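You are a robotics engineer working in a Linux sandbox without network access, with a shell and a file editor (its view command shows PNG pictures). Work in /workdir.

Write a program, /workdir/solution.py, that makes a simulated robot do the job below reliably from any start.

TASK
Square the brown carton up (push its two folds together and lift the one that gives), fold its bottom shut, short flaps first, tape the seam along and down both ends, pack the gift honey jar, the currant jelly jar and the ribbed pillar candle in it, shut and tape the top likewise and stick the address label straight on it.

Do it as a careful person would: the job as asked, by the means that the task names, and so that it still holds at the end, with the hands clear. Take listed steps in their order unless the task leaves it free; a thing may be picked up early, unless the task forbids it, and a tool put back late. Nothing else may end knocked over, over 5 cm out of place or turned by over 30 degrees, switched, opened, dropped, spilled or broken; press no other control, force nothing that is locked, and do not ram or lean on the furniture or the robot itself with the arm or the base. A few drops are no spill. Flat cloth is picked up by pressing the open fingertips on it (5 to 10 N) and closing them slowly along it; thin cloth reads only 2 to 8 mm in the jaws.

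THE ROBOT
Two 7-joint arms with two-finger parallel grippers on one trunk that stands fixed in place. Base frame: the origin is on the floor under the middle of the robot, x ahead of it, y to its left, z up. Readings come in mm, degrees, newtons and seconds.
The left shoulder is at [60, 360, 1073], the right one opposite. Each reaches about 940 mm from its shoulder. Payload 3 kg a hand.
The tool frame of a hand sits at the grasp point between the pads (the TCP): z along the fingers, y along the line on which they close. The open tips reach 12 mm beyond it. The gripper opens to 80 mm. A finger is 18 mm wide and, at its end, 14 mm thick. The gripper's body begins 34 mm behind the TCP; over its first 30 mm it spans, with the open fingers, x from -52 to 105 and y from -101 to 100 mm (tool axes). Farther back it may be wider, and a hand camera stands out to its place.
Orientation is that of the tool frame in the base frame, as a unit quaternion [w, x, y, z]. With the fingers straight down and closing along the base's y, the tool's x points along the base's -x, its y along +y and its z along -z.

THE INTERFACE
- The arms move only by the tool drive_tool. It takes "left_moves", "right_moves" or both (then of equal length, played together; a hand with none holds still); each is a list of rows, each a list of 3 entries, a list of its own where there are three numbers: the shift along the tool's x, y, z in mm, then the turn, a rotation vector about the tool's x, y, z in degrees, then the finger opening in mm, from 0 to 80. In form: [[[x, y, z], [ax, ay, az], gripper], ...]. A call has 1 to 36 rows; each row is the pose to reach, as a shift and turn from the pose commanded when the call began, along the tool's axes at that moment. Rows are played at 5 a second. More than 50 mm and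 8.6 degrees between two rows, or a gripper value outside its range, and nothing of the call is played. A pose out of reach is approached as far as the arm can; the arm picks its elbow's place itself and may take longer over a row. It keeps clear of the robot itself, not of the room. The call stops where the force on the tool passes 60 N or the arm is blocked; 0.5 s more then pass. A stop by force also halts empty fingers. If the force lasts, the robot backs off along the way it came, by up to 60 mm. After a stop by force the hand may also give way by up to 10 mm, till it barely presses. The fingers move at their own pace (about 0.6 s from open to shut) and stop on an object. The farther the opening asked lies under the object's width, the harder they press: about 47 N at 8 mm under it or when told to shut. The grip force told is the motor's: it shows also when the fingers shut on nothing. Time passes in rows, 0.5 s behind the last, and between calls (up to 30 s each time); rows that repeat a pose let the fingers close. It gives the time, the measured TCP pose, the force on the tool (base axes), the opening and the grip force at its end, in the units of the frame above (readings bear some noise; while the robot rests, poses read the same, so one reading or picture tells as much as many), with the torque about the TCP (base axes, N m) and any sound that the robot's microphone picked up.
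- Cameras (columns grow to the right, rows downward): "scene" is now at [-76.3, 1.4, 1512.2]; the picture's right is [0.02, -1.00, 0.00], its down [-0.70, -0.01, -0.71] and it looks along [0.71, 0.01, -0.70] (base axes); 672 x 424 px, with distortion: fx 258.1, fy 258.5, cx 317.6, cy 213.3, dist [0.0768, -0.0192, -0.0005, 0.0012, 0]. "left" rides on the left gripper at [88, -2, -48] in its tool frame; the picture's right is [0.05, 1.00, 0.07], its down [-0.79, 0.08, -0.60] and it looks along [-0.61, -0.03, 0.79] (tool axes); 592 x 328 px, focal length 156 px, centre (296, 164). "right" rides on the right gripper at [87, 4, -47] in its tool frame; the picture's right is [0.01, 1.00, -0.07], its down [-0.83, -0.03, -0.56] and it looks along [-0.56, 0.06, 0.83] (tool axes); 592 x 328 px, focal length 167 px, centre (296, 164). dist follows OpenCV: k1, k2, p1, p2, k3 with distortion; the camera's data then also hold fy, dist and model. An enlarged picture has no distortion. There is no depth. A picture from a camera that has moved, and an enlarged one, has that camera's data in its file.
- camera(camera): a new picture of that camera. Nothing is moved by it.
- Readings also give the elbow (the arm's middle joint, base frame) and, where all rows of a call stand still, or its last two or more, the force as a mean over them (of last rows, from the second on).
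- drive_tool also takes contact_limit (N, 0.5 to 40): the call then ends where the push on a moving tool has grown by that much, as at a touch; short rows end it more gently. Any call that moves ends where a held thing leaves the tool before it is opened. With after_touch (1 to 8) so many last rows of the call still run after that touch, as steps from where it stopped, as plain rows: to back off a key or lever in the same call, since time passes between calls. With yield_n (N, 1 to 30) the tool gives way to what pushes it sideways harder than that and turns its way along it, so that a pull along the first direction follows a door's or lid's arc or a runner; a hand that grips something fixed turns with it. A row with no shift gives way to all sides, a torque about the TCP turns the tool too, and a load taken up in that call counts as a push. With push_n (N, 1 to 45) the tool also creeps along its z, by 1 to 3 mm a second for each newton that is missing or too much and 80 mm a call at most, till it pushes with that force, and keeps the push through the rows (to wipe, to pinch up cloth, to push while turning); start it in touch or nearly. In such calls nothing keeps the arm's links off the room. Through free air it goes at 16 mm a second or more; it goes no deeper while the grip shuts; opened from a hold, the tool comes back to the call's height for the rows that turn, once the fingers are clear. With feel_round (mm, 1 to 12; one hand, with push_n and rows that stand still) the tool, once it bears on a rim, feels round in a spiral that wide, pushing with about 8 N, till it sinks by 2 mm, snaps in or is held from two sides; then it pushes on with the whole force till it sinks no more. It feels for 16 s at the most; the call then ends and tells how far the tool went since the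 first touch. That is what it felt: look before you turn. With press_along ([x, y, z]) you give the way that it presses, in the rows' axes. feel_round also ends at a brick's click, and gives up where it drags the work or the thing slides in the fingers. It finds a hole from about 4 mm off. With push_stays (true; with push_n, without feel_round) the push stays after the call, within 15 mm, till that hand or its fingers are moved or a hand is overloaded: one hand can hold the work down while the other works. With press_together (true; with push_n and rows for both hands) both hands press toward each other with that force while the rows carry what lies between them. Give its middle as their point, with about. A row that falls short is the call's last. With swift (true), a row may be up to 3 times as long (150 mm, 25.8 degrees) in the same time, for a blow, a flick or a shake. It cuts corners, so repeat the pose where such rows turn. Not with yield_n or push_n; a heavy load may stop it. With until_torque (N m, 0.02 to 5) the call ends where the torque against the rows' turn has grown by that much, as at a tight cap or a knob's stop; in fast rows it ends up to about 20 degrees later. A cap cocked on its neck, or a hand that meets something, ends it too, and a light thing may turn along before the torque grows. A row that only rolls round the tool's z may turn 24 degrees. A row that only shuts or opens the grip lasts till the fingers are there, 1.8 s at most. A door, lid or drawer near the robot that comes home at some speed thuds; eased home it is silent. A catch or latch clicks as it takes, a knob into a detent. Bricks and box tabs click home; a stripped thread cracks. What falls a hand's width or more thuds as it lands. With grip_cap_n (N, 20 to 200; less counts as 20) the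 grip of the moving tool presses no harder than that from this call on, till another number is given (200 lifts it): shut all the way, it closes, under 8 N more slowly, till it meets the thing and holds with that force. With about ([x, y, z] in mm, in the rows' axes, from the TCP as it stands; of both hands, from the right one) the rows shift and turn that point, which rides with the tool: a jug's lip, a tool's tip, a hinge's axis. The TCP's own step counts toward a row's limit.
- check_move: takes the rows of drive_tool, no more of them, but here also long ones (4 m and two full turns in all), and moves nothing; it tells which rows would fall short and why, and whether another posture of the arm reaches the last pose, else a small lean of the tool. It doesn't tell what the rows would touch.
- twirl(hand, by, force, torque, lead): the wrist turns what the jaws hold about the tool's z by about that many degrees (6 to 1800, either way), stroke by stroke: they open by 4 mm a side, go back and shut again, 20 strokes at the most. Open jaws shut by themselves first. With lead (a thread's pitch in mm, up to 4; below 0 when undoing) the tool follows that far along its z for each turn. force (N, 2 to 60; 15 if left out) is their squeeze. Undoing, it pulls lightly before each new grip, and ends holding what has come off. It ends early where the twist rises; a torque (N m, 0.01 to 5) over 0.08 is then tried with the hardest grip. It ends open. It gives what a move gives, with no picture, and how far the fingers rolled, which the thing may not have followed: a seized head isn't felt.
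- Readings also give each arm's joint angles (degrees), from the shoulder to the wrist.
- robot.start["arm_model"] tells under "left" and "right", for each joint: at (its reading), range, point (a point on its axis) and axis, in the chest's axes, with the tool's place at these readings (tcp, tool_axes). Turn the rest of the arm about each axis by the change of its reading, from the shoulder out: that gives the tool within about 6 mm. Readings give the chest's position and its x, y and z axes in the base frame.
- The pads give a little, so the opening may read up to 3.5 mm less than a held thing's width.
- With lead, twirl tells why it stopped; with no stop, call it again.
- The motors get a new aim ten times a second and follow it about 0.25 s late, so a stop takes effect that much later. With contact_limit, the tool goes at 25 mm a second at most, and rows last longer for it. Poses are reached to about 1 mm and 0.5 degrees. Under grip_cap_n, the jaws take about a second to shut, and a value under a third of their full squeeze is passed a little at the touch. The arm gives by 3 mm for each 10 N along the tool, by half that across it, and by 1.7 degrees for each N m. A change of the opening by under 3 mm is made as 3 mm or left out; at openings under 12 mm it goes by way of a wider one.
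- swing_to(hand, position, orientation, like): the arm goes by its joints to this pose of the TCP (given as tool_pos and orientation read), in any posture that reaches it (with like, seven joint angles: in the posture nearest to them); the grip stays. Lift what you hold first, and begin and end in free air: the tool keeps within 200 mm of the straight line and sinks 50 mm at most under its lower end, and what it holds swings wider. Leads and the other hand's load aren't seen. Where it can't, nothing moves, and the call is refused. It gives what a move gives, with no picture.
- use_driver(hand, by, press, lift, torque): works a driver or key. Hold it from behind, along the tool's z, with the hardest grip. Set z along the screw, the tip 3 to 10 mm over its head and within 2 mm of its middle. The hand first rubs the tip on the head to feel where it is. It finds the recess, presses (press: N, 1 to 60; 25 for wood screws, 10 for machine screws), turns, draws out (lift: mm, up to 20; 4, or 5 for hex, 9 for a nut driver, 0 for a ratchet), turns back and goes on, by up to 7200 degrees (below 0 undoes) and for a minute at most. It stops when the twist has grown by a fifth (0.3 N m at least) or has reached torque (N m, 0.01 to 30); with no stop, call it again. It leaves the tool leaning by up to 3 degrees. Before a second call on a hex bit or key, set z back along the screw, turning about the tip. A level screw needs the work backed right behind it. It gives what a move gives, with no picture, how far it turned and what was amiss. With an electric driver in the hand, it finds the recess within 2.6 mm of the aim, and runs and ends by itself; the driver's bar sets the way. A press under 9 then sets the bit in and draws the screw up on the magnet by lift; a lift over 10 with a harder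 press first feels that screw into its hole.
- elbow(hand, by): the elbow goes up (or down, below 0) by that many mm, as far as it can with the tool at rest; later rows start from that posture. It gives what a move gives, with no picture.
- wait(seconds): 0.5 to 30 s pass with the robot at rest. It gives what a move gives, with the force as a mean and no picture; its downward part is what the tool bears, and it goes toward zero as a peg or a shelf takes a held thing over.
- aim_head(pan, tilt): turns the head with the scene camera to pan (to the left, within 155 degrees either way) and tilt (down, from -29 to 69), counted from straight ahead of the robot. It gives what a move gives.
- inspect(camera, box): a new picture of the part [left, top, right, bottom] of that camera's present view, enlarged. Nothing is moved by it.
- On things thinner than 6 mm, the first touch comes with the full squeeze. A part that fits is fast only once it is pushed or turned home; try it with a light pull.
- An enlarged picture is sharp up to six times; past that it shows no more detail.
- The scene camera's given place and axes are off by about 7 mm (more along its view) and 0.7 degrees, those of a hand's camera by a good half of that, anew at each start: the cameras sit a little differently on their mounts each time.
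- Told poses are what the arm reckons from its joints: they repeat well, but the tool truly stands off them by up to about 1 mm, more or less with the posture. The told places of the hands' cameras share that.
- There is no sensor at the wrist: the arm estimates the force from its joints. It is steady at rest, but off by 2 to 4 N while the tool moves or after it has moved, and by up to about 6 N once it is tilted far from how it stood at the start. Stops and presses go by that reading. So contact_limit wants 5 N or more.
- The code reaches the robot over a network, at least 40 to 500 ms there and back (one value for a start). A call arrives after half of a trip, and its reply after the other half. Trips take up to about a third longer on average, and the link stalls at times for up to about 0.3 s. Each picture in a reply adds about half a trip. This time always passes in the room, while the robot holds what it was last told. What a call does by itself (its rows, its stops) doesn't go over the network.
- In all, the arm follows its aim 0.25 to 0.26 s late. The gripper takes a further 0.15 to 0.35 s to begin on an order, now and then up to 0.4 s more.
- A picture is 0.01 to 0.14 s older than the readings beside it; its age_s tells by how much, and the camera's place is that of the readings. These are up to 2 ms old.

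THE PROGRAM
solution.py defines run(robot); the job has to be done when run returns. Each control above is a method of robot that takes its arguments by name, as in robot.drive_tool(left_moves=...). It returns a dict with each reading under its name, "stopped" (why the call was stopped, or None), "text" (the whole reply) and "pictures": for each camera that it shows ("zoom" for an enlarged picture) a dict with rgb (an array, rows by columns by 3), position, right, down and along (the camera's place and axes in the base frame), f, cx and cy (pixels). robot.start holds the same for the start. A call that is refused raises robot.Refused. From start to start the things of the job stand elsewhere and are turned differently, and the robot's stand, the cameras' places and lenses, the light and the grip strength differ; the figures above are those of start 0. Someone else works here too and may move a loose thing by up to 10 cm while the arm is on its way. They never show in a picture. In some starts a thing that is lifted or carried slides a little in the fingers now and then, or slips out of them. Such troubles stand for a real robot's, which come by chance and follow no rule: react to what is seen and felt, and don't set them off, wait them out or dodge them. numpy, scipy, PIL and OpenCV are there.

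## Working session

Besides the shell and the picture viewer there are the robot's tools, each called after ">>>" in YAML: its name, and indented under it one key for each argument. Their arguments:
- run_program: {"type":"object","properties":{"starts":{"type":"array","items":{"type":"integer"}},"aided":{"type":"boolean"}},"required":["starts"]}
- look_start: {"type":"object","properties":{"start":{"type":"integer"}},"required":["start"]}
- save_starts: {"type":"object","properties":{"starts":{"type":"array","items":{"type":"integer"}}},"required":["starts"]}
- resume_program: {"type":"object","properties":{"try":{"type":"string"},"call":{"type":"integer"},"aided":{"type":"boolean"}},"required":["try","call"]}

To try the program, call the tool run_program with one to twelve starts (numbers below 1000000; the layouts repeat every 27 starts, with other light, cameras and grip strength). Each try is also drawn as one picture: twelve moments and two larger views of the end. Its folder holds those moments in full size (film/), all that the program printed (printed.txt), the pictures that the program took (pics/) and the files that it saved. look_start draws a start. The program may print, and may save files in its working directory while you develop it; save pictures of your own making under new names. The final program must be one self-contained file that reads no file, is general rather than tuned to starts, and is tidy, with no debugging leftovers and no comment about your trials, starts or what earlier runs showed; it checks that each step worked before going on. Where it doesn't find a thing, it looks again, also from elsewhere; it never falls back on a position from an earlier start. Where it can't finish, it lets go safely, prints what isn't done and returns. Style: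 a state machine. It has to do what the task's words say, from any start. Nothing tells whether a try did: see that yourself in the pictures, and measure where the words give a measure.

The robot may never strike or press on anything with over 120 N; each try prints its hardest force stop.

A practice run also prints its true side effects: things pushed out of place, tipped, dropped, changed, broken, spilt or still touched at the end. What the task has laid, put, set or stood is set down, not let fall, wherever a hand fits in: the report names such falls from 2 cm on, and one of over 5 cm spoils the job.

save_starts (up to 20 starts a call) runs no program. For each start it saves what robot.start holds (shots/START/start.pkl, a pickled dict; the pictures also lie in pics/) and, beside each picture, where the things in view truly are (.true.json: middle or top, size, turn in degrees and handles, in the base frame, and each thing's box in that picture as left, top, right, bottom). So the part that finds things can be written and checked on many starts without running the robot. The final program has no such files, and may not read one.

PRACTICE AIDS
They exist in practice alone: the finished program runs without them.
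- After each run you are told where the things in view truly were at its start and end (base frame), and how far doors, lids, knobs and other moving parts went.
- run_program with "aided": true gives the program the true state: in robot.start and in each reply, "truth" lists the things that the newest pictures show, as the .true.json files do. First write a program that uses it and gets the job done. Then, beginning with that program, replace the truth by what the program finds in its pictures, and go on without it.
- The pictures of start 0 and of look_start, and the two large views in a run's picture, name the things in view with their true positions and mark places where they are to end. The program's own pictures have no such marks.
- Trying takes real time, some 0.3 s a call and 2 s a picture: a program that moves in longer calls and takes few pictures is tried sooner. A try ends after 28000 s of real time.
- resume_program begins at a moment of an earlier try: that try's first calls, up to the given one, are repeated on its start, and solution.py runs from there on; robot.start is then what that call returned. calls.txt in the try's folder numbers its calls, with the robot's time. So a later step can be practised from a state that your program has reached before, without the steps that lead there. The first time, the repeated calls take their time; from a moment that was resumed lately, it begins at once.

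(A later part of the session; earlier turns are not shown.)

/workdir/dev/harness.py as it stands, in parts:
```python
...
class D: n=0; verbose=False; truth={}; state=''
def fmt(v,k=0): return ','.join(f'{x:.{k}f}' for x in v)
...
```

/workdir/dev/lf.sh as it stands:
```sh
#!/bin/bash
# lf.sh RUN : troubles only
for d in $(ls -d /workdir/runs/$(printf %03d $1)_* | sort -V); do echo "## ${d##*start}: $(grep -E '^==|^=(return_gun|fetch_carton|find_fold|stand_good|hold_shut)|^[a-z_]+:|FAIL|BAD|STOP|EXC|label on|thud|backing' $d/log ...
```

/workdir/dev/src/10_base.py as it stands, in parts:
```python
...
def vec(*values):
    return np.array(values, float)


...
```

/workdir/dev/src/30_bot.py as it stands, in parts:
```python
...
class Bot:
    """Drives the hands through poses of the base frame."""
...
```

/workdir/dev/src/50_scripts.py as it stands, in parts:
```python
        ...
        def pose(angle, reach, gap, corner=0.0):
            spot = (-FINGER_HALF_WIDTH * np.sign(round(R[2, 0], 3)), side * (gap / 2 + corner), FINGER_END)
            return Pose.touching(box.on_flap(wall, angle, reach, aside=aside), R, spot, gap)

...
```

View /tmp/m.png

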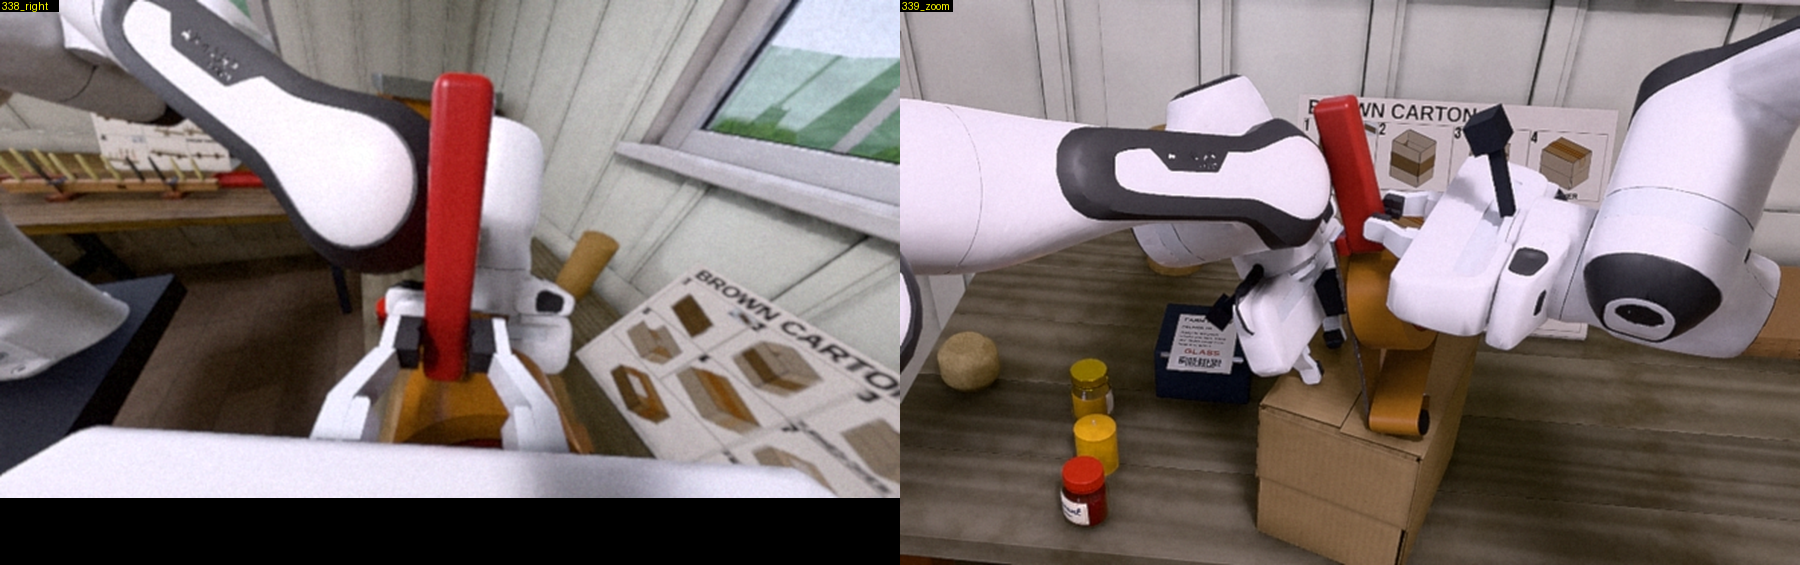

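```bash
cd /workdir/dev; md5sum ../solution.py; cat harness.py; cat aid.py; ls x.py 2>/dev/null
```

```text
e531363c1f922fba7b7ce9084b38ef57  ../solution.py


# ================= development harness =================
import pickle, base64, traceback, sys, os
np.set_printoptions(suppress=True, precision=0, linewidth=200)
_log=open('log.txt','w'); _tr=open('trace.txt','w'); _jt=open('joints.txt','w'); import re
def log(*a):
    _log.write(' '.join(str(x) for x in a)+'\n'); _log.flush()
def print(t): tb=traceback.extract_tb(sys.exc_info()[2]); log(t[11:90],[x.line[:45] for x in tb if x.name==D.state][:1],'' if isinstance(sys.exc_info()[1],Trouble) else [f'EXC {x.name}:{x.line[:60]}' for x in tb[-3:]],f'@{D.n}')
class D: n=0; verbose=False; truth={}; state=''
def fmt(v,k=0): return ','.join(f'{x:.{k}f}' for x in v)
_call=Bot.call
def call(s,name,**k):
    o=_call(s,name,**k); D.n+=1
    st=[x for x in traceback.extract_stack() if x.name not in('_play','move','go','both','shift','call','step','run','<module>','look','g')]
    _tr.write(f"{D.n} {o.get('clock',0):.0f}s {name[:4]} "+'>'.join(x.name for x in st if x.filename==st[-1].filename)[-32:]+' '+''.join(re.findall(r'\["([a-z ]+)"\]',' '.join(x.line or '' for x in st[-3:]))[-1:])+' |'+' |'.join(f" {h[0]}{'*' if h+'_moves' in k or k.get('hand')==h else ''} {fmt(o[h+'_tool_pos'])} F{fmt(o[h+'_force'])} T{fmt(o[h+'_torque'],1)} g{o[h+'_finger_gap']:.1f}/{o[h+'_grasp_force']:.0f}" for h in HANDS if h+'_force' in o).replace('-0,','0,').replace('-0 ','0 ').replace('-0.0','0').replace('0.0','0')+' | '+' '.join(l[:200] for l in o.get('text','').split('\n') if name=='drive_tool' and not l.startswith(('left_','right_','left j','right j','clock','chest','head p')) and 'as much' not in l)+(' TOUCH' if 'as much' in (o.get('stopped') or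 '') else ' STOP' if o.get('stopped') else '')+'\n'); _tr.flush()
    if name in('drive_tool','swing_to','elbow'): _jt.write(f"{D.n} {fmt(o['left_joint angles'])} | {fmt(o['right_joint angles'])} | {fmt(o['right_tool_pos'])}\n"); _jt.flush()
    if 'truth' in o:
        t=o['truth']; t=t.get('things',t) if isinstance(t,dict) else t
        if name in('camera','inspect','aim_head'): D.truth={x['name']:x for x in t}
    extra=[l[:90] for l in o.get('text','').split('\n') if l.startswith(('heard','the ')) and (D.verbose or l!='heard: rip')]
    if o.get('stopped') and (D.verbose or 'as much as' not in o['stopped']): extra.append('TOUCH' if 'as much as' in o['stopped'] else 'STOP '+o['stopped'][10:85])
    if name=='drive_tool' and (D.verbose or extra):
        f=sys._getframe(1)
        if not extra and 'bear' in [x.name for x in traceback.extract_stack(limit=8)]: return o
        while f.f_code.co_name in('_play','move','go','both','shift','jaws','touch','call'): f=f.f_back
        if extra or f.f_code.co_name not in('swing','park'): log(f' [{D.n}] {f.f_code.co_name}:{f.f_lineno-getattr(f.f_code,"co_firstlineno")}',*[f"{h[0]} {fmt(o[h+'_tool_pos'])} F{fmt(o[h+'_force'])} g{o[h+'_finger_gap']:.0f}" for h in HANDS if h+'_moves' in k or D.verbose==2],*extra)
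    elif extra: log(f' [{D.n}]',name,*extra)
    return o
Bot.call=call
_plan=Bot.plan
def plan(s,*a,**k):
    p=_plan(s,*a,**k)
    if (-1e9<p.margin<4 and D.state!='draw_good') or D.verbose: log(f'   plan {p.choice}/{len(a[0])} margin {p.margin:.0f}')
    return p
Bot.plan=plan
def carton(tag=''):
    T=D.truth; out=[]
    for k,t in T.items():
        if 'now' in t and (abs(t['now'])>1.5 and 'back wall' not in k and 'right wall' not in k): out.append(k[13:].replace(' bottom flap','B').replace(' top flap','T').replace(' wall','W')+f"={t['now']:.0f}")
    c=T.get('brown carton'); i=T.get('brown carton inside')
    log('   ',tag,' '.join(sorted(out)),(fmt(c['centre']),c['yaw'],c['tilt']) if c else '', (fmt(i['top']),i['yaw']) if i else '')
def peek(bot,pt=None,half=250,cam='scene'):
    o=bot.call('camera',camera=cam)
    if pt is not None:
        P=o['pictures'][cam]; q=np.array([P['right'],P['down'],P['along']])@(pt-P['position']); H,W=P['rgb'].shape[:2]
        u=P['cx']+P['f']*q[0]/q[2]; v=P['cy']+P['f']*q[1]/q[2]; w=P['f']*half/q[2]; h=w*H/W; T=D.truth
        bot.call('inspect',camera=cam,box=[int(x) for x in(max(0,u-w),max(0,v-h),min(W,u+w),min(H,v+h))]); D.truth={**D.truth,**T}
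def corner_truth():
    T=D.truth; return T['brown carton left wall']['now'] if 'brown carton left wall' in T else T['brown carton right wall']['now'] if 'brown carton right wall' in T else 88
def run(robot):
    if SAVED:
        job,D.n,state=load(robot); state=START or state
    else: job=Job(robot); state='prepare'
    try:
        while state not in('end',STOP_AT):
            save(job,state); D.verbose=VERBOSE.get(state,0); D.state=state
            log(f'={state}@{D.n}')
            state=job.step(state) if hasattr(job,'step') else getattr(job,state)()
        save(job,state); log(f'== {state} @{D.n} t={job.bot.now["clock"]:.0f}')
    except Exception:
        e=sys.exc_info(); log('EXC',repr(e[1]),[f'{x.name}:{x.lineno}' for x in traceback.extract_tb(e[2])][1:],[l for l in job.bot.now.get('text','').split('\n') if not l.startswith(('left_','right_','clock','chest','head'))]); log(job.bot.joints('left'),job.bot.joints('right'))
    peek(job.bot,getattr(job,'box',Box(vec(670,-170,850),0)).c,330); carton('end')
import io
class Pk(pickle.Pickler):
    def persistent_id(s,o):
        if o is s.robot: return 'robot'
        if isinstance(o,np.ndarray) and o.dtype==np.uint8 and o.ndim==3: return o.shape
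        if isinstance(o,Good): return {CANDLE:'CANDLE',HONEY:'HONEY',JELLY:'JELLY'}[o]
        if isinstance(o,type) and globals().get(o.__name__) is o and o.__module__==Job.__module__: return o.__name__
class Up(pickle.Unpickler):
    def persistent_load(s,k): return s.robot if k=='robot' else np.zeros(k,np.uint8) if isinstance(k,tuple) else globals()[k]
def save(job,state):
    now=job.bot.now; job.bot.now={k:v for k,v in now.items() if k not in('pictures','truth','text')}
    with open(f'st_{D.n:04d}_{state}.pkl','wb') as f:
        p=Pk(f); p.robot=job.bot.robot; p.dump((job,D.n,state))
    job.bot.now=now
def load(robot):
    all=[]
    for b in SAVED:
        u=Up(io.BytesIO(base64.b64decode(b))); u.robot=robot; all.append(u.load())
    return min(all,key=lambda j:abs(j[0].bot.now['clock']-robot.start['clock'])+sum(norm(vec(*j[0].bot.now[k])-robot.start[k]) for k in('left_tool_pos','right_tool_pos','chest position')))
def true_upright(guess,flaps,bottom):
    T=D.truth; th=corner_truth()
    if 'brown carton inside' in T: c=T['brown carton inside']; p=vec(*c['top'])
    else: c=T['brown carton']; p=min((vec(*c['centre'])+k*81.5*heading(c['yaw']+90) for k in(1,-1)),key=lambda q:norm(q-guess.c))
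    p=p+heading(c['yaw'])*163*cos(th)/2; p[2]=guess.c[2]
    names=[f'brown carton {w} {"bottom" if bottom else "top"} flap' for w in(('left','right','back','front') if bottom else('left','right','front','back'))]
    return Box(p,guess.yaw+wrap(c['yaw']-guess.yaw,180),th if bottom else 180-th),vec(*[T[n]['now'] if n in T else np.nan for n in names]),T['brown carton']['tilt']
def cmp(name,s,a,r):
    T=D.truth
    if name=='lying_carton':
        c=T['brown carton inside']; t=Box(Box(vec(*c['top']),c['yaw']).at(0,42,-83),c['yaw'],corner_truth())
        return f'{fmt(t.c[:2])},{t.yaw:.0f},{t.corner:.0f}'+(f' e {fmt(r.c-t.c)},{r.yaw-t.yaw:.0f},{r.corner-t.corner:.0f}' if r else ''),None
    if name=='upright_carton':
        a=(a[0],a[1][0]); t,f,tilt=true_upright(a[0],a[1],a[0].c[2]>s.table+100); bad=not r or norm(r[0].c-t.c)>7 or abs(r[0].yaw-t.yaw)>3 or np.nanmax(np.r_[0,abs(r[1]-f)])>12
        return f'{fmt(t.c[:2])},{t.yaw:.0f},{t.corner:.0f} [{fmt(f)}]'+(f' tilt {tilt}' if 3<abs(tilt)<177 else '')+(f' e {fmt((r[0].c-t.c)[:2])},{r[0].yaw-t.yaw:.0f},{r[0].corner-t.corner:.0f} [{fmt(np.where(np.isnan(f),r[1],r[1]-f))}]' if r else ''),bad and not 10<abs(tilt)<170 and (t,np.where(np.isnan(f),a[1],f))
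    if name[:4]=='good':
        a=(0,*a)
        t=next(t for k,t in T.items() if a[1].name in k); p=vec(*t['centre'][:2],a[2][2])
        return f'{a[1].name[:3]} '+(f'e {fmt((r-p)[:2])}' if r is not None else str(t['centre'])+str(t['tilt'])),None
    t=T['address label' if name=='label' else 'red tape gun']
    return f'e {fmt((r.c-t["centre"])[:2])},{wrap(r.yaw-t["yaw"],90):.0f}',None
_fit=fit_slabs
def fit_slabs(*a):
    r=_fit(*a); D.fit=r[1]; return r
_look=Eyes.look
def look(s,*a,**k):
    v=_look(s,*a,**k); D.views.append(v); return v
Eyes.look=look; D.views=[]; D.fit=0
def packv(v): return dict(v.picture,rgb=cv2.imencode('.png',v.picture['rgb'])[1],axes=v.axes,eye=v.eye)
def plain(x): return ('V',packv(x)) if isinstance(x,View) else ('B',x.c,x.yaw,x.corner) if isinstance(x,Box) else ('G',x.name) if isinstance(x,Good) else x
def watch(name):
    f=getattr(Eyes,name)
    def g(s,*a,**k):
        D.views=[]; r=err=sub=None; D.fit=0
        try: r=f(s,*a,**k)
        except Trouble as e: err=e
        try: txt,sub=cmp(name,s,a,r)
        except Exception as e: b=r[0] if isinstance(r,tuple) else r; txt=f'? {fmt(b.c[:2])},{b.yaw:.0f},{b.corner:.0f}' if isinstance(b,Box) else '?'; txt+=f' [{fmt(r[1])}]' if isinstance(r,tuple) else ''
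        small=' e ' in ' '+txt and name!='upright_carton' and max(abs(float(x)) for x in txt.split('e ')[-1].split(',')[:4])<(9 if name=='good_near' else 5) and not (name[0:2]=='ly' and r.corner>9)
        if not small and not (name=='gun' and r): log(f'   {name[:4]} {txt}'+(f' fit {D.fit:.2f}' if D.fit else '')+(' FAIL' if err else '')+(f' BAD@{D.n}' if sub else ''))
        pickle.dump(dict(name=name,args=[plain(x) for x in a],views=[packv(v) for v in D.views],table=s.table,balls=s.arm_balls(),truth=D.truth),open(f'see_{D.n:04d}_{name}_{a[0].name[:3] if name[:4]=="good" else ""}.pkl','wb'))
        if err: raise err
        return r
    setattr(Eyes,name,g)
for _n in('lying_carton','upright_carton','label','gun','good','good_near'): watch(_n)
_cal=Eyes.calibrate
def calibrate(s,cam,si):
    r=_cal(s,cam,si); log('   cal',cam,r,len(si),fmt(s.mounts[cam],1)); return r
Eyes.calibrate=calibrate
def watch2(name):
    f=getattr(Eyes,name)
    def g(s,*a,**k):
        D.views=[]; r=f(s,*a,**k)
        if D.state=='check_label' and r: log(f'   label on lid {fmt(turn(Z,-a[0].yaw)@(r.c-a[0].c))} turn {wrap(r.yaw-a[0].yaw,180):.1f}')
        if name!='label_near' or D.state[-5:]=='label': pickle.dump(dict(name=name,args=[plain(x) for x in a],views=[packv(v) for v in D.views],table=s.table,balls=s.arm_balls(),truth=D.truth),open(f'see_{D.n:04d}_{name}_.pkl','wb'))
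        return r
    setattr(Eyes,name,g)
for _n in('is_shut','seam_is_taped','end_is_taped','label_near'): watch2(_n)
_fg=Eyes.dropped_good
def dropped_good(s,good,*a):
    r=None
    try: r=_fg(s,good,*a); return r
    finally: log('   dropped',r and (fmt(r[0]),'up' if r[1][2] else round(azimuth(r[1]))),[(fmt(x['centre']),x['tilt']) for k,x in D.truth.items() if good.name in k])
Eyes.dropped_good=dropped_good
```

```bash
cd /workdir/dev; cat src/30_bot.py
```

```text
# ---------------------------------------------------------------- moving the robot

PARKED = {"left": Pose(vec(400, 450, 1300), axes(-Z, y=Y), 80),
          "right": Pose(vec(400, -450, 1300), axes(-Z, y=Y), 80)}


@dataclass
class Plan:
    """Paths for one or both hands, and the postures to begin them in."""
    margin: float
    paths: dict
    postures: dict
    choice: int


class Bot:
    """Drives the hands through poses of the base frame."""

    def __init__(self, robot):
        self.robot = robot
        self.now = dict(robot.start)
        self.arms = {}
        self.aim = {}
        self.floor = 800.0
        for hand in HANDS:
            self.arms[hand] = Arm(robot.start["arm_model"][hand], np.array(self.now["chest position"]),
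                                  self.now["chest axes"])
            self.aim[hand] = self.pose(hand)
        self.home = {hand: self.joints(hand) for hand in HANDS}

    def call(self, name, **arguments):
        try:
            reply = getattr(self.robot, name)(**arguments)
        except self.robot.Refused as refusal:
            raise Trouble(f"the robot refused {name}: {refusal}") from None
        self.now.update(reply)
        return reply

    def pose(self, hand):
        w, x, y, z = self.now[hand + "_orientation"]
        return Pose(vec(*self.now[hand + "_tool_pos"]), Rotation.from_quat([x, y, z, w]).as_matrix(),
                    float(np.clip(self.gap(hand), 0, 80)))

    def gap(self, hand):
        return self.now[hand + "_finger_gap"]

    def force(self, hand):
        return vec(*self.now[hand + "_force"])

    def torque(self, hand):
        return vec(*self.now[hand + "_torque"])

    def joints(self, hand):
        return vec(*self.now[hand + "_joint angles"])

    def settle(self, hand):
        """Takes the hand to be where it is measured; true while it bears on nothing."""
        self.aim[hand] = self.pose(hand).jaws(self.aim[hand].gap)

    def move(self, step=40.0, angle=7.5, hold=0, **arguments):
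        """Plays the paths given as left= and right= together. Tells whether a touch ended them."""
        paths = {hand: arguments.pop(hand) for hand in HANDS if hand in arguments}
        rows = {hand: [self.aim[hand]] for hand in paths}
        for i in range(max(len(path) for path in paths.values())):
            legs = {hand: (rows[hand][-1], path[min(i, len(path) - 1)]) for hand, path in paths.items()}
            count = max(a.steps_to(b, step, angle) for a, b in legs.values())
            for hand, (a, b) in legs.items():
                rows[hand] += [a.toward(b, k / count) for k in range(1, count + 1)]
        rows = {hand: poses[1:] + poses[-1:] * hold for hand, poses in rows.items()}
        while any(rows.values()):
            count = min(36, *(len(poses) for poses in rows.values()))
            while any(self._turned_far(hand, poses[:count]) for hand, poses in rows.items()):
                count -= 1
            if self._play({hand: poses[:count] for hand, poses in rows.items()}, arguments):
                return True
            rows = {hand: poses[count:] for hand, poses in rows.items()}
        return False

    def _turned_far(self, hand, poses):
        return any(norm(turn_between(self.aim[hand].R, pose.R)) > 160 for pose in poses)

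    def _play(self, rows, options):
        moves = {}
        for hand, poses in rows.items():
            start = self.aim[hand]
            moves[hand + "_moves"] = [[(start.R.T @ (pose.p - start.p)).tolist(),
                                       turn_between(start.R, pose.R).tolist(), float(pose.gap)]
                                      for pose in poses]
        stopped = self.call("drive_tool", **moves, **options)["stopped"]
        for hand, poses in rows.items():
            self.aim[hand] = poses[-1]
        short = [hand for hand in rows if self.pose(hand).steps_to(self.aim[hand], 25, 9) > 1]
        if stopped or short:
            for hand in HANDS if stopped else rows:
                self.settle(hand)
        if short and not stopped and "push_n" not in options:
            raise Trouble(f"the {short[0]} hand fell short")
        if stopped and "as much as was asked" not in stopped:
            raise Trouble(stopped)
        return bool(stopped)

    def go(self, hand, *path, **options):
        return self.move(**{hand: list(path)}, **options)

    def both(self, pairs, **options):
        """Plays pairs (left pose, right pose), in which None holds still."""
        paths = {}
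        for hand, poses in zip(HANDS, zip(*pairs)):
            if any(poses):
                last = self.aim[hand]
                paths[hand] = [last := pose or last for pose in poses]
        return self.move(**paths, **options)

    def gently(self, pairs, limit=26):
        """Plays pairs slowly, and gives up where a hand meets more resistance than limit."""
        if self.both(pairs, step=10, hold=2, contact_limit=limit):
            raise Trouble("a hand met something in its way")

    def reach(self, pairs, limit=9, leeway=4):
        """Plays pairs slowly up to a touch, and gives up where that comes more than leeway short of their end."""
        self.both(pairs, step=10, hold=2, contact_limit=limit)
        require(all(norm(goal.p - self.aim[hand].p) < leeway for hand, goal in zip(HANDS, pairs[-1]) if goal),
                "a hand met something in its way")

    def shift(self, hand, by, **options):
        return self.go(hand, self.aim[hand].by(by), **options)

    def jaws(self, hand, gap, **options):
        self.go(hand, self.aim[hand].jaws(gap), hold=4, **options)

    def touch(self, hand, by, limit=5):
        """Feels its way along a shift till it touches something. Tells whether it did."""
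        return self.shift(hand, by, step=3, contact_limit=limit)

    def bear(self, hand, push):
        """Presses down on what the hand already touches, till it does so with this force."""
        for _ in range(7):
            missing = push - self.force(hand)[2]
            if abs(missing) < 4:
                return
            self.shift(hand, -Z * np.clip(0.35 * missing, -4, 6), step=3, hold=2)
        raise Trouble(f"the {hand} hand finds nothing firm to press on")

    def aloft(self, hand, pose):
        """A pose above this one, nearer to the shoulder and clear of the other hand, from where the arm can swing."""
        shoulder = self.arms[hand].points[1]
        out = (pose.p - shoulder) * vec(1, 1, 0)
        p = pose.p - out * max(0.0, 1 - 580 / norm(out))
        y = max(p[1], 120) if hand == "left" else min(p[1], -230)
        return replace(pose, p=vec(p[0], y, max(p[2], self.floor + 270)))

    def plan(self, choices, staying=(), loads=None):
        """The best of several ways {hand: path}, whose paths run side by side.

        The hands named in staying keep their posture; loads holds balls that ride on a hand.
        """
        best = Plan(-np.inf, {}, {}, -1)
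        for choice, paths in enumerate(choices):
            paths = {hand: [self.aim[hand] if hand in staying else self.aloft(hand, path[0])] + path
                     for hand, path in paths.items()}
            tried = {hand: self._candidates(hand, path, hand in staying, (loads or {}).get(hand))
                     for hand, path in paths.items()}
            if any(len(margin) == 0 for _, margin, _, _ in tried.values()):
                continue
            if len(tried) == 1:
                (hand, (postures, margin, effort, _)), = tried.items()
                i = np.argmax(margin - effort)
                plan = Plan(margin[i], paths, {hand: postures[i]}, choice)
            else:
                (ql, ml, el, bl), (qr, mr, er, br) = tried["left"], tried["right"]
                apart = np.minimum(clearance(bl[:, None, :, LIMB_AND_WRIST], br[None]),
                                   clearance(bl[:, None], br[None, :, :, LIMB_AND_WRIST]))
                margin = np.minimum(np.minimum(ml[:, None], mr[None]), (apart.min(2) - 2) / 2)
                score = margin + 0.2 * (ml[:, None] + mr[None]) - el[:, None] - er[None]
                i, j = np.unravel_index(np.argmax(score), score.shape)
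                plan = Plan(margin[i, j], paths, {"left": ql[i], "right": qr[j]}, choice)
            if plan.margin > best.margin + 1:
                best = plan
            if best.margin >= 0.75 * AMPLE:
                break
        return best

    def can_follow(self, scripts, staying=(), loads=None):
        return self.plan([lanes(script) for script in scripts], staying, loads).margin > 2

    def _candidates(self, hand, path, stays, load):
        arm, q = self.arms[hand], self.joints(hand)
        postures = q[None] if stays else arm.postures(path[0], q)
        if len(postures) == 0:
            return postures, [], [], []
        track, margin = arm.follow(postures, path, self.floor, load is not None)
        margin = np.minimum(margin, AMPLE)
        effort = np.abs(postures - q) @ vec(1, 1, 1, 1, 1, 1, 0.3) / 80
        keep = []
        for i in np.argsort(effort - margin):
            if len(keep) < 20 and all(np.abs(postures[i] - postures[k]).max() > 9 for k in keep):
                keep.append(i)
        balls = arm.balls(track[keep])
        if load is not None:
            riding = np.array([np.c_[pose.p + load[:, :3] @ pose.R.T, load[:, 3]] for pose in path])
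            balls = np.concatenate([balls, np.broadcast_to(riding, (len(keep), *riding.shape))], 2)
        return postures[keep], margin[keep], effort[keep], balls

    def swing(self, hand, pose, posture, detours=3):
        """Goes by the joints to a pose high in free air. Where the arm finds no way, it sets out from farther off."""
        if abs(pose.gap - self.aim[hand].gap) > 2:
            self.go(hand, self.aim[hand].jaws(pose.gap))
        x, y, z, w = Rotation.from_matrix(pose.R).as_quat().tolist()
        try:
            reply = self.call("swing_to", hand=hand, position=pose.p.tolist(), orientation=[w, x, y, z],
                              like=posture.tolist())
        except Trouble as refusal:
            require(detours, str(refusal))
            self.shift(hand, 90 * unit(PARKED[hand].p + 100 * X - self.aim[hand].p))
            return self.swing(hand, pose, posture, detours - 1)
        self.settle(hand)
        require(not reply["stopped"], reply["stopped"])

    def begin(self, scripts, staying=(), loads=None):
        """Picks the script that the arms can follow best, takes its postures, and gives it."""
        plan = self.plan([lanes(script) for script in scripts], staying, loads)
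        if plan.margin < 0:
            raise Trouble("the arms cannot reach the work")
        for hand, path in plan.paths.items():
            if hand not in staying:
                self.swing(hand, path[0], plan.postures[hand])
        return scripts[plan.choice]

    def park(self, *hands):
        """Takes the hands up from the work, and then out of the head camera's view."""
        hands = [hand for hand in hands or HANDS if norm(self.aim[hand].p - PARKED[hand].p) > 20]
        if hands:
            with suppress(Trouble):
                self.move(**{hand: [self.aloft(hand, self.aim[hand])] for hand in hands})
        for hand in hands:
            require(self.aim[hand].p[2] > self.floor + 120, f"the {hand} hand does not get clear of the work")
            self.swing(hand, PARKED[hand].jaws(self.aim[hand].gap), self.home[hand])
```

```bash
cd /workdir/dev; cat > x.py <<'EOF'
_call2=Bot.call
def call2(s,name,**k):
    o=_call2(s,name,**k)
    if D.state in('tape','fetch_gun') and 'truth' in o:
        t=o['truth']; t=t.get('things',t) if isinstance(t,dict) else t
        for x in t:
            if 'gun' in x['name']:
                P=s.pose('right'); h=vec(*x['handles'][0]); c=vec(*x['centre'])
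                _tr.write(f"      gun c {fmt(P.R.T@(c-P.p))} h {fmt(P.R.T@(h-P.p))} tilt {x['tilt']}\n")
    return o
Bot.call=call2
EOF
python b.py -s turn_over
```

```text
ok
```

>>> run_program:
  starts: [356975]
  aided: true

```text
start 356975: the program ran to its end; ended at 646 s after 328 calls; force stops 0; side effects: none; picture: runs/143_start356975/film.png
truly, at the start (base frame, mm): gift honey jar middle [812.0, 178.0, 784.0], turned 29.0 degrees; brown carton inside top [691.0, -146.0, 832.0], turned -109.0 degrees; currant jelly jar middle [626.0, 36.0, 784.0], turned -145.0 degrees; ribbed pillar candle middle [718.0, 15.0, 779.0], turned 138.0 degrees; address label middle [864.0, 39.0, 824.0], turned -96.0 degrees; brown carton back bottom flap middle [594.0, -281.0, 760.0], turned to 0.0 degrees (shut 90.0, open 0.0); brown carton right bottom flap middle [587.0, -311.0, 753.0], turned to -0.0 degrees (shut 90.0, open 0.0); brown carton back wall middle [678.0, -310.0, 760.0], turned to 178.0 degrees (shut 90.0, open 0.0); brown carton front bottom flap middle [646.0, -130.0, 750.0], turned to 0.0 degrees (shut 90.0, open 0.0); brown carton left bottom flap middle [660.0, -103.0, 757.0], turned to 0.0 degrees (shut 90.0, open 0.0); brown carton left wall middle [740.0, -131.0, 757.0], turned to 2.0 degrees (shut 90.0, open 0.0); brown carton back top flap middle [761.0, -340.0, 760.0], turned to 0.0 degrees (shut 90.0, open 0.0); brown carton left top flap middle [820.0, -159.0, 757.0], turned to 0.0 degrees (shut 90.0, open 0.0); label feeder middle [889.0, 37.0, 786.0], turned -96.0 degrees
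truly, at the end (base frame, mm): brown carton middle [644.0, -216.0, 878.0], turned -26.0 degrees; gift honey jar middle [812.0, 178.0, 784.0], turned 29.0 degrees; brown carton inside top [680.0, -143.0, 920.0], turned -26.0 degrees; currant jelly jar middle [638.0, 163.0, 784.0], turned -144.0 degrees; ribbed pillar candle middle [721.0, 154.0, 779.0], turned 138.0 degrees; address label middle [864.0, 39.0, 824.0], turned -96.0 degrees
truly, parts that move: brown carton back bottom flap turns from 90 (shut) to 0 (open) degrees: 0 at the start, -5.3 to 90.3 on the way, 90.3 at the end; brown carton right bottom flap turns from 90 (shut) to 0 (open) degrees: -0 at the start, -0 to 112.2 on the way, 90 at the end; brown carton back wall turns from 90 (shut) to 0 (open) degrees: 178 at the start, 45 to 178 on the way, 92.3 at the end; brown carton front bottom flap turns from 90 (shut) to 0 (open) degrees: 0 at the start, -135.9 to 90.3 on the way, 90.2 at the end; brown carton left bottom flap turns from 90 (shut) to 0 (open) degrees: 0 at the start, -0.9 to 115.9 on the way, 90 at the end; brown carton left wall turns from 90 (shut) to 0 (open) degrees: 2 at the start, 2 to 135 on the way, 87.7 at the end; brown carton back top flap turns from 90 (shut) to 0 (open) degrees: 0 at the start, -0.7 to 2.5 on the way, 1 at the end; brown carton left top flap turns from 90 (shut) to 0 (open) degrees: 0 at the start, 0 to 0.3 on the way, 0.3 at the end
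```

```bash
cd /workdir; cp dev/bak/final_140.py solution.py; cd dev; ./lf.sh 143; n=$(grep -n "fetch_gun" ../runs/143*/trace.txt | head -1 | cut -d: -f1); tail -n +$n ../runs/143*/trace.txt | sed -E 's/\| l[^|]*\|/|/' | cut -c1-170 | head -100
```

```text
## 356975: == turn_over @326 t=646 
246 490s driv fetch_gun>begin>swing>call2  | r* 400,-450,1300 F0,1,-1 T-0.1,0.1,0 g64.2/0 | 
247 492s swin fetch_gun>begin>swing>call2  | r* 599,-576,1078 F0,1,-1 T-0.4,0.2,0.1 g64.2/0 | 
248 493s driv fetch_gun>call2 approach | r* 674,-605,927 F0,-1,-1 T0.1,0.1,0 g64.2/0 | 
249 0s insp fetch_gun>gun_near>call2  | | 
      gun c -40,16,149 h 53,-1,148 tilt 0
250 495s driv fetch_gun>call2 approach | r* 675,-606,823 F0,0,-1 T0,0.2,0.1 g64.2/0 | 
      gun c -39,17,45 h 54,-0,45 tilt 0
251 498s driv fetch_gun>reach>call2 reach | r* 675,-605,777 F0,0,-2 T0,0.1,0 g64.2/0 | 
      gun c -40,16,-0 h 53,-1,-1 tilt 0
252 500s driv fetch_gun>jaws>call2  | r* 675,-605,777 F-1,1,-2 T0,0,-0.1 g22.0/61 | 
      gun c -40,17,-1 h 53,-0,-1 tilt 0
253 502s driv fetch_gun>call2 lift | r* 674,-605,926 F-1,0,-6 T0,0.2,-0.1 g22.0/61 | 
      gun c -40,17,-1 h 53,0,-1 tilt 0
254 508s driv fetch_gun>call2 bring | r* 642,-376,1073 F-1,0,-3 T0.3,0.1,-0.4 g22.0/60 | 
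      gun c -39,18,-0 h 54,0,-1 tilt 91
255 509s driv tape>bear>call2  | r 642,-376,1073 F-2,1,-3 T0.3,0.1,-0.4 g22.0/61 | 
      gun c -39,18,-0 h 54,0,-1 tilt 91
256 510s driv tape>bear>call2  | r 642,-376,1073 F-1,1,-3 T0.3,0.1,-0.3 g22.0/61 | 
      gun c -40,18,-0 h 54,0,-0 tilt 91
257 514s driv tape>call2 true up | r* 684,-269,1063 F-3,-3,-4 T-0.3,0.4,-0.1 g22.0/61 | 
      gun c -40,18,0 h 54,-0,-0 tilt 89
258 516s driv tape>call2 rise | r* 688,-282,1183 F-2,0,-6 T0.2,0.1,-0.2 g22.0/61 | 
      gun c -39,17,-0 h 54,0,-1 tilt 90
259 517s driv tape>land>call2  | r* 715,-229,1184 F-2,2,-5 T0.2,0,-0.3 g22.0/61 | 
      gun c -39,18,-0 h 54,1,-0 tilt 90
260 522s driv tape>land>feel>touch>call2  | r* 715,-228,1123 F-1,0,1 T0.1,0.4,0 g22.0/61 |  TOUCH
      gun c -39,18,-0 h 54,1,-0 tilt 90
261 525s driv tape>land>feel>call2  | r 716,-228,1123 F-1,1,-2 T0.2,0.3,-0.1 g22.0/61 | 
      gun c -39,18,-1 h 54,0,-1 tilt 90
262 526s driv tape>climb>call2  | r* 716,-229,1150 F-1,0,-5 T0.3,0.3,-0.1 g22.0/61 | 
      gun c -40,18,-1 h 54,1,-1 tilt 90
263 529s driv tape>climb>call2  | r* 840,-223,1063 F0,0,-6 T0.3,0.1,-0.1 g22.0/61 | 
      gun c -39,18,-1 h 54,1,-1 tilt 90
264 530s driv tape>climb>call2  | r* 834,-220,1063 F-1,0,-5 T0.3,0.1,0 g22.0/61 | 
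      gun c -40,18,-1 h 54,1,-1 tilt 90
265 532s driv tape>climb>call2  | r* 828,-218,1063 F1,0,-4 T-0.2,-0.3,-0.3 g22.0/61 | 
      gun c -39,18,-1 h 54,1,-0 tilt 90
266 533s driv tape>climb>call2  | r* 828,-219,1063 F2,-2,-4 T-0.2,-0.6,-0.4 g22.0/61 | heard: rip
      gun c -40,18,-0 h 54,0,-1 tilt 90
267 534s driv tape>climb>call2  | r* 829,-220,1064 F4,-3,-5 T-0.4,-1.1,-0.4 g22.0/61 | 
      gun c -39,18,0 h 54,0,-0 tilt 90
268 536s driv tape>climb>call2  | r* 829,-220,1077 F4,-3,-5 T-0.4,-0.8,-0.3 g22.0/61 | heard: rip
      gun c -39,18,-1 h 54,0,-1 tilt 90
269 537s driv tape>climb>call2  | r* 828,-220,1092 F4,-2,-4 T-0.5,-1.0,-0.5 g22.0/61 | heard: rip
      gun c -40,18,-0 h 54,1,-0 tilt 90
270 539s driv tape>climb>call2  | r* 828,-218,1110 F2,-2,1 T-0.1,-0.5,-0.3 g22.0/61 | heard: rip
      gun c -40,18,-1 h 55,-0,-1 tilt 90
271 541s driv tape>climb>call2  | r* 832,-219,1136 F-1,0,-4 T0.1,0.1,-0.3 g22.0/61 | 
      gun c -40,18,-1 h 54,0,-0 tilt 90
272 543s driv tape>land>call2  | r* 784,-195,1149 F-1,0,-4 T0.2,0.2,-0.1 g22.0/61 | 
      gun c -40,18,0 h 53,-0,-1 tilt 90
273 546s driv tape>land>feel>touch>call2  | r* 785,-195,1123 F-2,-1,1 T0,0.2,0.1 g22.0/61 |  TOUCH
      gun c -40,18,-0 h 54,0,-0 tilt 90
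274 548s driv tape>land>feel>call2  | r 784,-196,1123 F-2,0,-1 T0.1,0.2,-0.2 g22.0/61 | 
      gun c -40,18,-1 h 54,0,-1 tilt 90
275 549s driv tape>roll_to>call2  | r* 782,-195,1123 F-2,0,3 T0.1,0.2,-0.1 g22.0/61 | 
      gun c -40,18,-0 h 54,1,-1 tilt 90
276 550s driv tape>roll_to>call2  | r* 782,-195,1123 F-2,0,3 T0.1,0.1,-0.1 g22.0/61 | 
      gun c -40,18,-0 h 54,1,-1 tilt 90
277 552s driv tape>roll_to>call2  | r* 759,-184,1123 F0,-1,6 T0.1,-0.1,0.1 g22.0/61 | heard: rip
      gun c -40,18,0 h 54,0,-1 tilt 90
278 558s driv tape>call2 change | r 760,-184,1123 F-1,0,8 T0,0.2,-0.1 g22.0/61 | 
      gun c -40,18,-1 h 54,1,-1 tilt 90
279 560s driv tape>call2 change | r 760,-184,1123 F-1,-1,8 T0.1,0.3,-0.1 g22.0/61 | 
      gun c -40,18,-1 h 54,1,-1 tilt 90
280 561s driv tape>bear>call2  | r 759,-184,1123 F-1,-1,7 T0.1,0.2,-0.2 g22.0/61 | 
      gun c -40,18,-1 h 53,0,-1 tilt 90
281 562s driv tape>bear>call2  | r 759,-183,1123 F-1,-1,7 T0.1,0.2,-0.1 g22.0/61 | 
      gun c -40,18,-1 h 54,0,-0 tilt 90
282 564s driv tape>bear>call2  | r 759,-183,1123 F-1,-1,7 T0,0.2,-0.2 g22.0/61 | 
      gun c -40,18,-1 h 54,0,-0 tilt 90
283 565s driv tape>roll_to>call2  | r* 759,-183,1123 F-1,-1,7 T0.1,0.2,-0.1 g22.0/61 | 
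      gun c -40,18,-1 h 54,0,-0 tilt 90
284 566s driv tape>roll_to>call2  | r* 759,-183,1123 F-1,-1,7 T0,0.2,-0.2 g22.0/61 | 
      gun c -40,18,-1 h 54,0,-0 tilt 90
285 568s driv tape>roll_to>call2  | r* 730,-168,1123 F0,-1,5 T0.1,0,-0.1 g22.0/62 | heard: rip
      gun c -40,18,-1 h 53,-0,-0 tilt 90
286 570s driv tape>roll_to>call2  | r* 700,-155,1123 F1,0,7 T0.3,0.1,-0.1 g22.0/61 | heard: rip
      gun c -40,18,0 h 54,1,-1 tilt 90
287 571s driv tape>roll_to>call2  | r* 670,-140,1123 F0,-2,8 T0.1,0,0.1 g22.0/61 | heard: rip
      gun c -40,18,-0 h 53,0,-1 tilt 90
288 573s driv tape>roll_to>call2  | r* 641,-126,1123 F-1,-1,10 T0.1,0.3,-0.1 g22.0/61 | heard: rip
      gun c -40,18,-0 h 54,1,-1 tilt 90
289 575s driv tape>roll_to>call2  | r* 611,-111,1123 F-2,-1,9 T0.3,0.2,-0.4 g22.0/61 | heard: rip
      gun c -40,18,-0 h 53,1,-1 tilt 90
290 577s driv tape>descend>call2  | r* 580,-95,1128 F-1,1,-4 T0.1,0.1,-0.2 g22.0/61 | heard: rip
      gun c -40,17,-0 h 54,0,-0 tilt 90
291 585s driv tape>descend>call2  | r* 399,-6,953 F-1,1,-4 T0.2,0.3,0 g22.0/61 | 
      gun c -40,18,-0 h 53,1,-0 tilt 90
292 586s driv tape>descend>call2  | r* 399,-6,953 F-1,1,-4 T0.2,0.3,0 g22.0/61 | 
      gun c -40,18,-0 h 53,1,-0 tilt 90
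293 587s driv tape>descend>feel>touch>call2  | r* 407,-10,952 F-1,-1,-4 T0.3,0.3,0 g22.0/61 | heard: rip TOUCH
      gun c -40,17,-0 h 53,-0,-1 tilt 90
294 589s driv tape>descend>feel>call2  | r 406,-10,953 F0,-1,-4 T0.3,0.2,0 g22.0/61 | 
      gun c -40,18,-0 h 54,0,0 tilt 90
295 590s driv tape>descend>call2  | r* 407,-9,956 F-2,-1,-4 T0.3,0.5,0.2 g22.0/61 | 
      gun c -41,17,-0 h 54,-0,-1 tilt 90
296 592s driv tape>descend>call2  | r* 408,-9,955 F-7,2,-3 T0.3,0.5,0.1 g22.0/61 | 
      gun c -40,18,0 h 54,0,0 tilt 90
297 593s driv tape>descend>call2  | r* 407,-10,946 F-8,3,-3 T0.4,0.5,0 g22.0/61 | heard: rip
```

```bash
cd /workdir/dev; sed -n 1,130p src/40_vision.py; grep -n "gun\|GUN" src/35_things.py src/40_vision.py src/45_eyes.py | cut -c1-170
```

```text
# ---------------------------------------------------------------- pictures

class View:
    """An enlarged picture, with its camera's place put right by a mount error (turn and shift in its own axes)."""

    def __init__(self, picture, mount):
        told = np.column_stack([picture["right"], picture["down"], picture["along"]])
        self.picture, self.size = picture, vec(*picture["rgb"].shape[1::-1])
        self.axes = told @ Rotation.from_rotvec(mount[:3], degrees=True).as_matrix()
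        self.eye = vec(*picture["position"]) + told @ mount[3:]
        self.focal, self.centre = picture["f"], vec(picture["cx"] - 0.5, picture["cy"] - 0.5)

    @cached_property
    def logs(self):
        """Logarithms of the colours: their differences do not depend on the light."""
        return np.log(cv2.GaussianBlur(np.float32(self.picture["rgb"]), (0, 0), 0.7) + 10)

    @cached_property
    def edges(self):
        """For each of twelve directions of a line, how near each pixel lies to an edge that runs that way."""
        def slope(angle):
            return np.linalg.norm(right * cos(angle) + down * sin(angle), axis=2, keepdims=True)

        down, right = np.gradient(cv2.GaussianBlur(self.logs, (0, 0), 0.8), axis=(0, 1))
        edges = [contrast(np.maximum(slope(angle + 90) - 3 * slope(angle), 0), 0, 0.03) for angle in range(0, 180, 15)]
        return ndimage.gaussian_filter(ndimage.maximum_filter(ndimage.uniform_filter(edges, (1, 3, 3)), (1, 5, 5)),
                                       (0, 1.5, 1.5))

    def pixel(self, points):
        seen = (points - self.eye) @ self.axes
        return seen[..., :2] / np.maximum(seen[..., 2:], 1) * self.focal + self.centre

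    def shows(self, points):
        pixels = self.pixel(points)
        return ((pixels > 1) & (pixels < self.size - 2)).all(-1)

    def at_pixels(self, pixels):
        where, planes = [pixels[..., 1], pixels[..., 0]], np.moveaxis(self.logs, -1, 0)
        return np.stack([ndimage.map_coordinates(plane, where, order=1, mode="nearest") for plane in planes], -1)

    def colour(self, points):
        return self.at_pixels(self.pixel(points))

    def onto(self, points, height):
        """Moves points along their lines of sight to this height."""
        sight = points - self.eye
        return self.eye + sight * (height - self.eye[2]) / sight[..., 2:]


def grid(middle, half, step):
    """Level points around a middle, as an array of rows (x) by columns (y)."""
    x, y = (np.arange(-h, h + step / 2, step) for h in np.broadcast_to(half, 2))
    return middle + x[:, None, None] * X + y[None, :, None] * Y


def ring(angles):
    return np.array([heading(angle) for angle in angles])


def contrast(a, b, faint=0.08):
    """How clearly two colours differ, from 0 to 1."""
    step = np.linalg.norm(a - b, axis=-1) ** 2
    return step / (step + faint ** 2)


def hue(colour):
    """From 0 for red to 1 for yellow; not a number where the colour is pale."""
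    r, g, b = np.moveaxis(np.exp(colour), -1, 0)
    return (g - b) / np.where(r > 1.9 * np.minimum(g, b), np.maximum(r - b, 1), np.nan)


def is_red(colour):
    return hue(colour) < 0.3


def is_not_red(colour):
    return ~is_red(colour)


def is_yellow(colour):
    return hue(colour) > 0.5


def is_orange(colour):
    return hue(colour) > 0.3


def is_pale(colour):
    return np.isnan(hue(colour))


def vividness(colour):
    return np.clip((colour[..., 0] - colour[..., 2] - 0.6) / 0.9, 0, 1)


GLARE = math.log(240)
COLOURED = {HONEY: is_yellow, JELLY: is_red, CANDLE: is_yellow}


def broad(mask, radius):
    """The parts of a mask that a disc of this radius fits into."""
    disc = cv2.getStructuringElement(cv2.MORPH_ELLIPSE, (2 * round(radius) + 1,) * 2)
    return cv2.morphologyEx(np.uint8(mask), cv2.MORPH_OPEN, disc)


def patches(mask, points, least):
    """The points of each connected patch of a mask, the largest first."""
    labels, count = ndimage.label(mask)
    sizes = np.bincount(labels.ravel())
    return [points[labels == i] for i in sorted(range(1, count + 1), key=lambda i: -sizes[i]) if sizes[i] >= least]


def rectangle(points):
    """Middle, direction, length and width of the least rectangle around level points."""
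    (x, y), (a, b), angle = cv2.minAreaRect(np.float32(points[:, :2]))
    return vec(x, y, points[0, 2]), wrap(angle if a > b else angle + 90, 180), max(a, b), min(a, b)


def finger_pixels(view, pose, doubt):
    """Where the ends of a hand's white fingers are, and the pixels that show them."""
    def marks(side, spots):
        return np.array([pose.p + pose.R @ vec(FINGER_HALF_WIDTH, side * (pose.gap / 2 + y), z) for y, z in spots])

    heights = (-4, -1, 2, 5, 8)
    pairs = [((10.2, z), (7.6, z)) for z in heights] + [((12.6, z), (15.4, z)) for z in heights]
    pairs += [((y, 9.2), (y, 12.2)) for y in (10.4, 11, 11.6, 12.2)]

    def match(side, shifts):
src/35_things.py:68:GUN_HUB, GUN_RED, GUN_HANDLE, GUN_BUTT = (37, 8, 53), (37, 35, 53), (-88, -18, 29), -152.0
src/40_vision.py:147:def gun_marks(corner):
src/40_vision.py:148:    """Points of the tape gun that show from above, in groups of one colour. Overturned, its plate hides a part."""
src/40_vision.py:150:        return is_red, np.array(list(product(np.linspace(GUN_BUTT + 6, front, 4), (-25, -11), heights)))
src/40_vision.py:154:        return [(is_red, GUN_HUB + 32 * spokes), (is_not_red, GUN_HUB + 43 * spokes), handle(-35, (16, 42))]
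src/40_vision.py:156:    return [(is_red, GUN_HUB + 32 * spokes), (is_orange, GUN_HUB + 43 * spokes), handle(-85, (8, 32)), (is_pale, plate)]
src/40_vision.py:160:    """The same for a gun on edge, its nose up (corner 90) or down; they count from the table under its roll."""
src/40_vision.py:169:def match_gun(view, places, yaws, corners, least, marks_of=gun_marks, point=GUN_RED):
src/40_vision.py:170:    """The gun that fits the colours of a picture best, when a given point of it lies at one of the places."""
src/40_vision.py:171:    def shares(gun):
src/40_vision.py:172:        frame = np.array([gun.u, heading(gun.yaw + gun.corner), Z])
src/40_vision.py:173:        for test, marks in marks_of(gun.corner):
src/40_vision.py:177:    require(len(places), "the tape gun is not to be seen")
src/40_vision.py:181:    guns = [Box(np.zeros(3), wrap(yaw), corner) for yaw, corner in product(yaws, corners)]
src/40_vision.py:182:    scores = np.array([np.prod(list(shares(gun)), 0) for gun in guns])
src/40_vision.py:183:    require(scores.max() > least, "the tape gun is not to be seen")
src/40_vision.py:185:    return replace(guns[best], c=places[place] - guns[best].at(*point))
src/45_eyes.py:176:    def gun(self, edge):
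src/45_eyes.py:177:        """The tape gun; u runs from the handle to the roller. Overturned, it is mirrored: its corner is -90."""
src/45_eyes.py:178:        view, places = self.overview(), self.gun_places(edge, GUN_RED[2])
src/45_eyes.py:179:        rough = self.gun_in(view, places)
src/45_eyes.py:181:            return self.gun_close(self.look(rough.at(-35, 0, 40), 140), rough)
src/45_eyes.py:182:        return self.gun_in(view, places, 0.7)
src/45_eyes.py:184:    def gun_on_edge(self, edge):
src/45_eyes.py:185:        match = partial(match_gun, least=0.4, marks_of=edgewise_marks, point=EDGEWISE_TOP)
src/45_eyes.py:186:        view, places = self.overview(), self.gun_places(edge, EDGEWISE_TOP[2])
src/45_eyes.py:192:    def gun_places(self, edge, height):
src/45_eyes.py:196:    def gun_near(self, gun, camera):
src/45_eyes.py:197:        view = self.look(gun.at(-35, 0, 40), 200, camera)
src/45_eyes.py:198:        return self.gun_close(view, self.gun_in(view, grid(gun.at(*GUN_RED), 180, 5)))
src/45_eyes.py:200:    def gun_in(self, view, places, least=0.15):
src/45_eyes.py:202:        return match_gun(view, places, range(0, 360, 4), (90, -90), least)
src/45_eyes.py:204:    def gun_close(self, view, rough):
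src/45_eyes.py:205:        places = grid(rough.at(*GUN_RED), 12, 0.8).reshape(-1, 3)
src/45_eyes.py:206:        return match_gun(view, places, rough.yaw + np.arange(-7, 7.1, 0.5), [rough.corner], 0.5)
```

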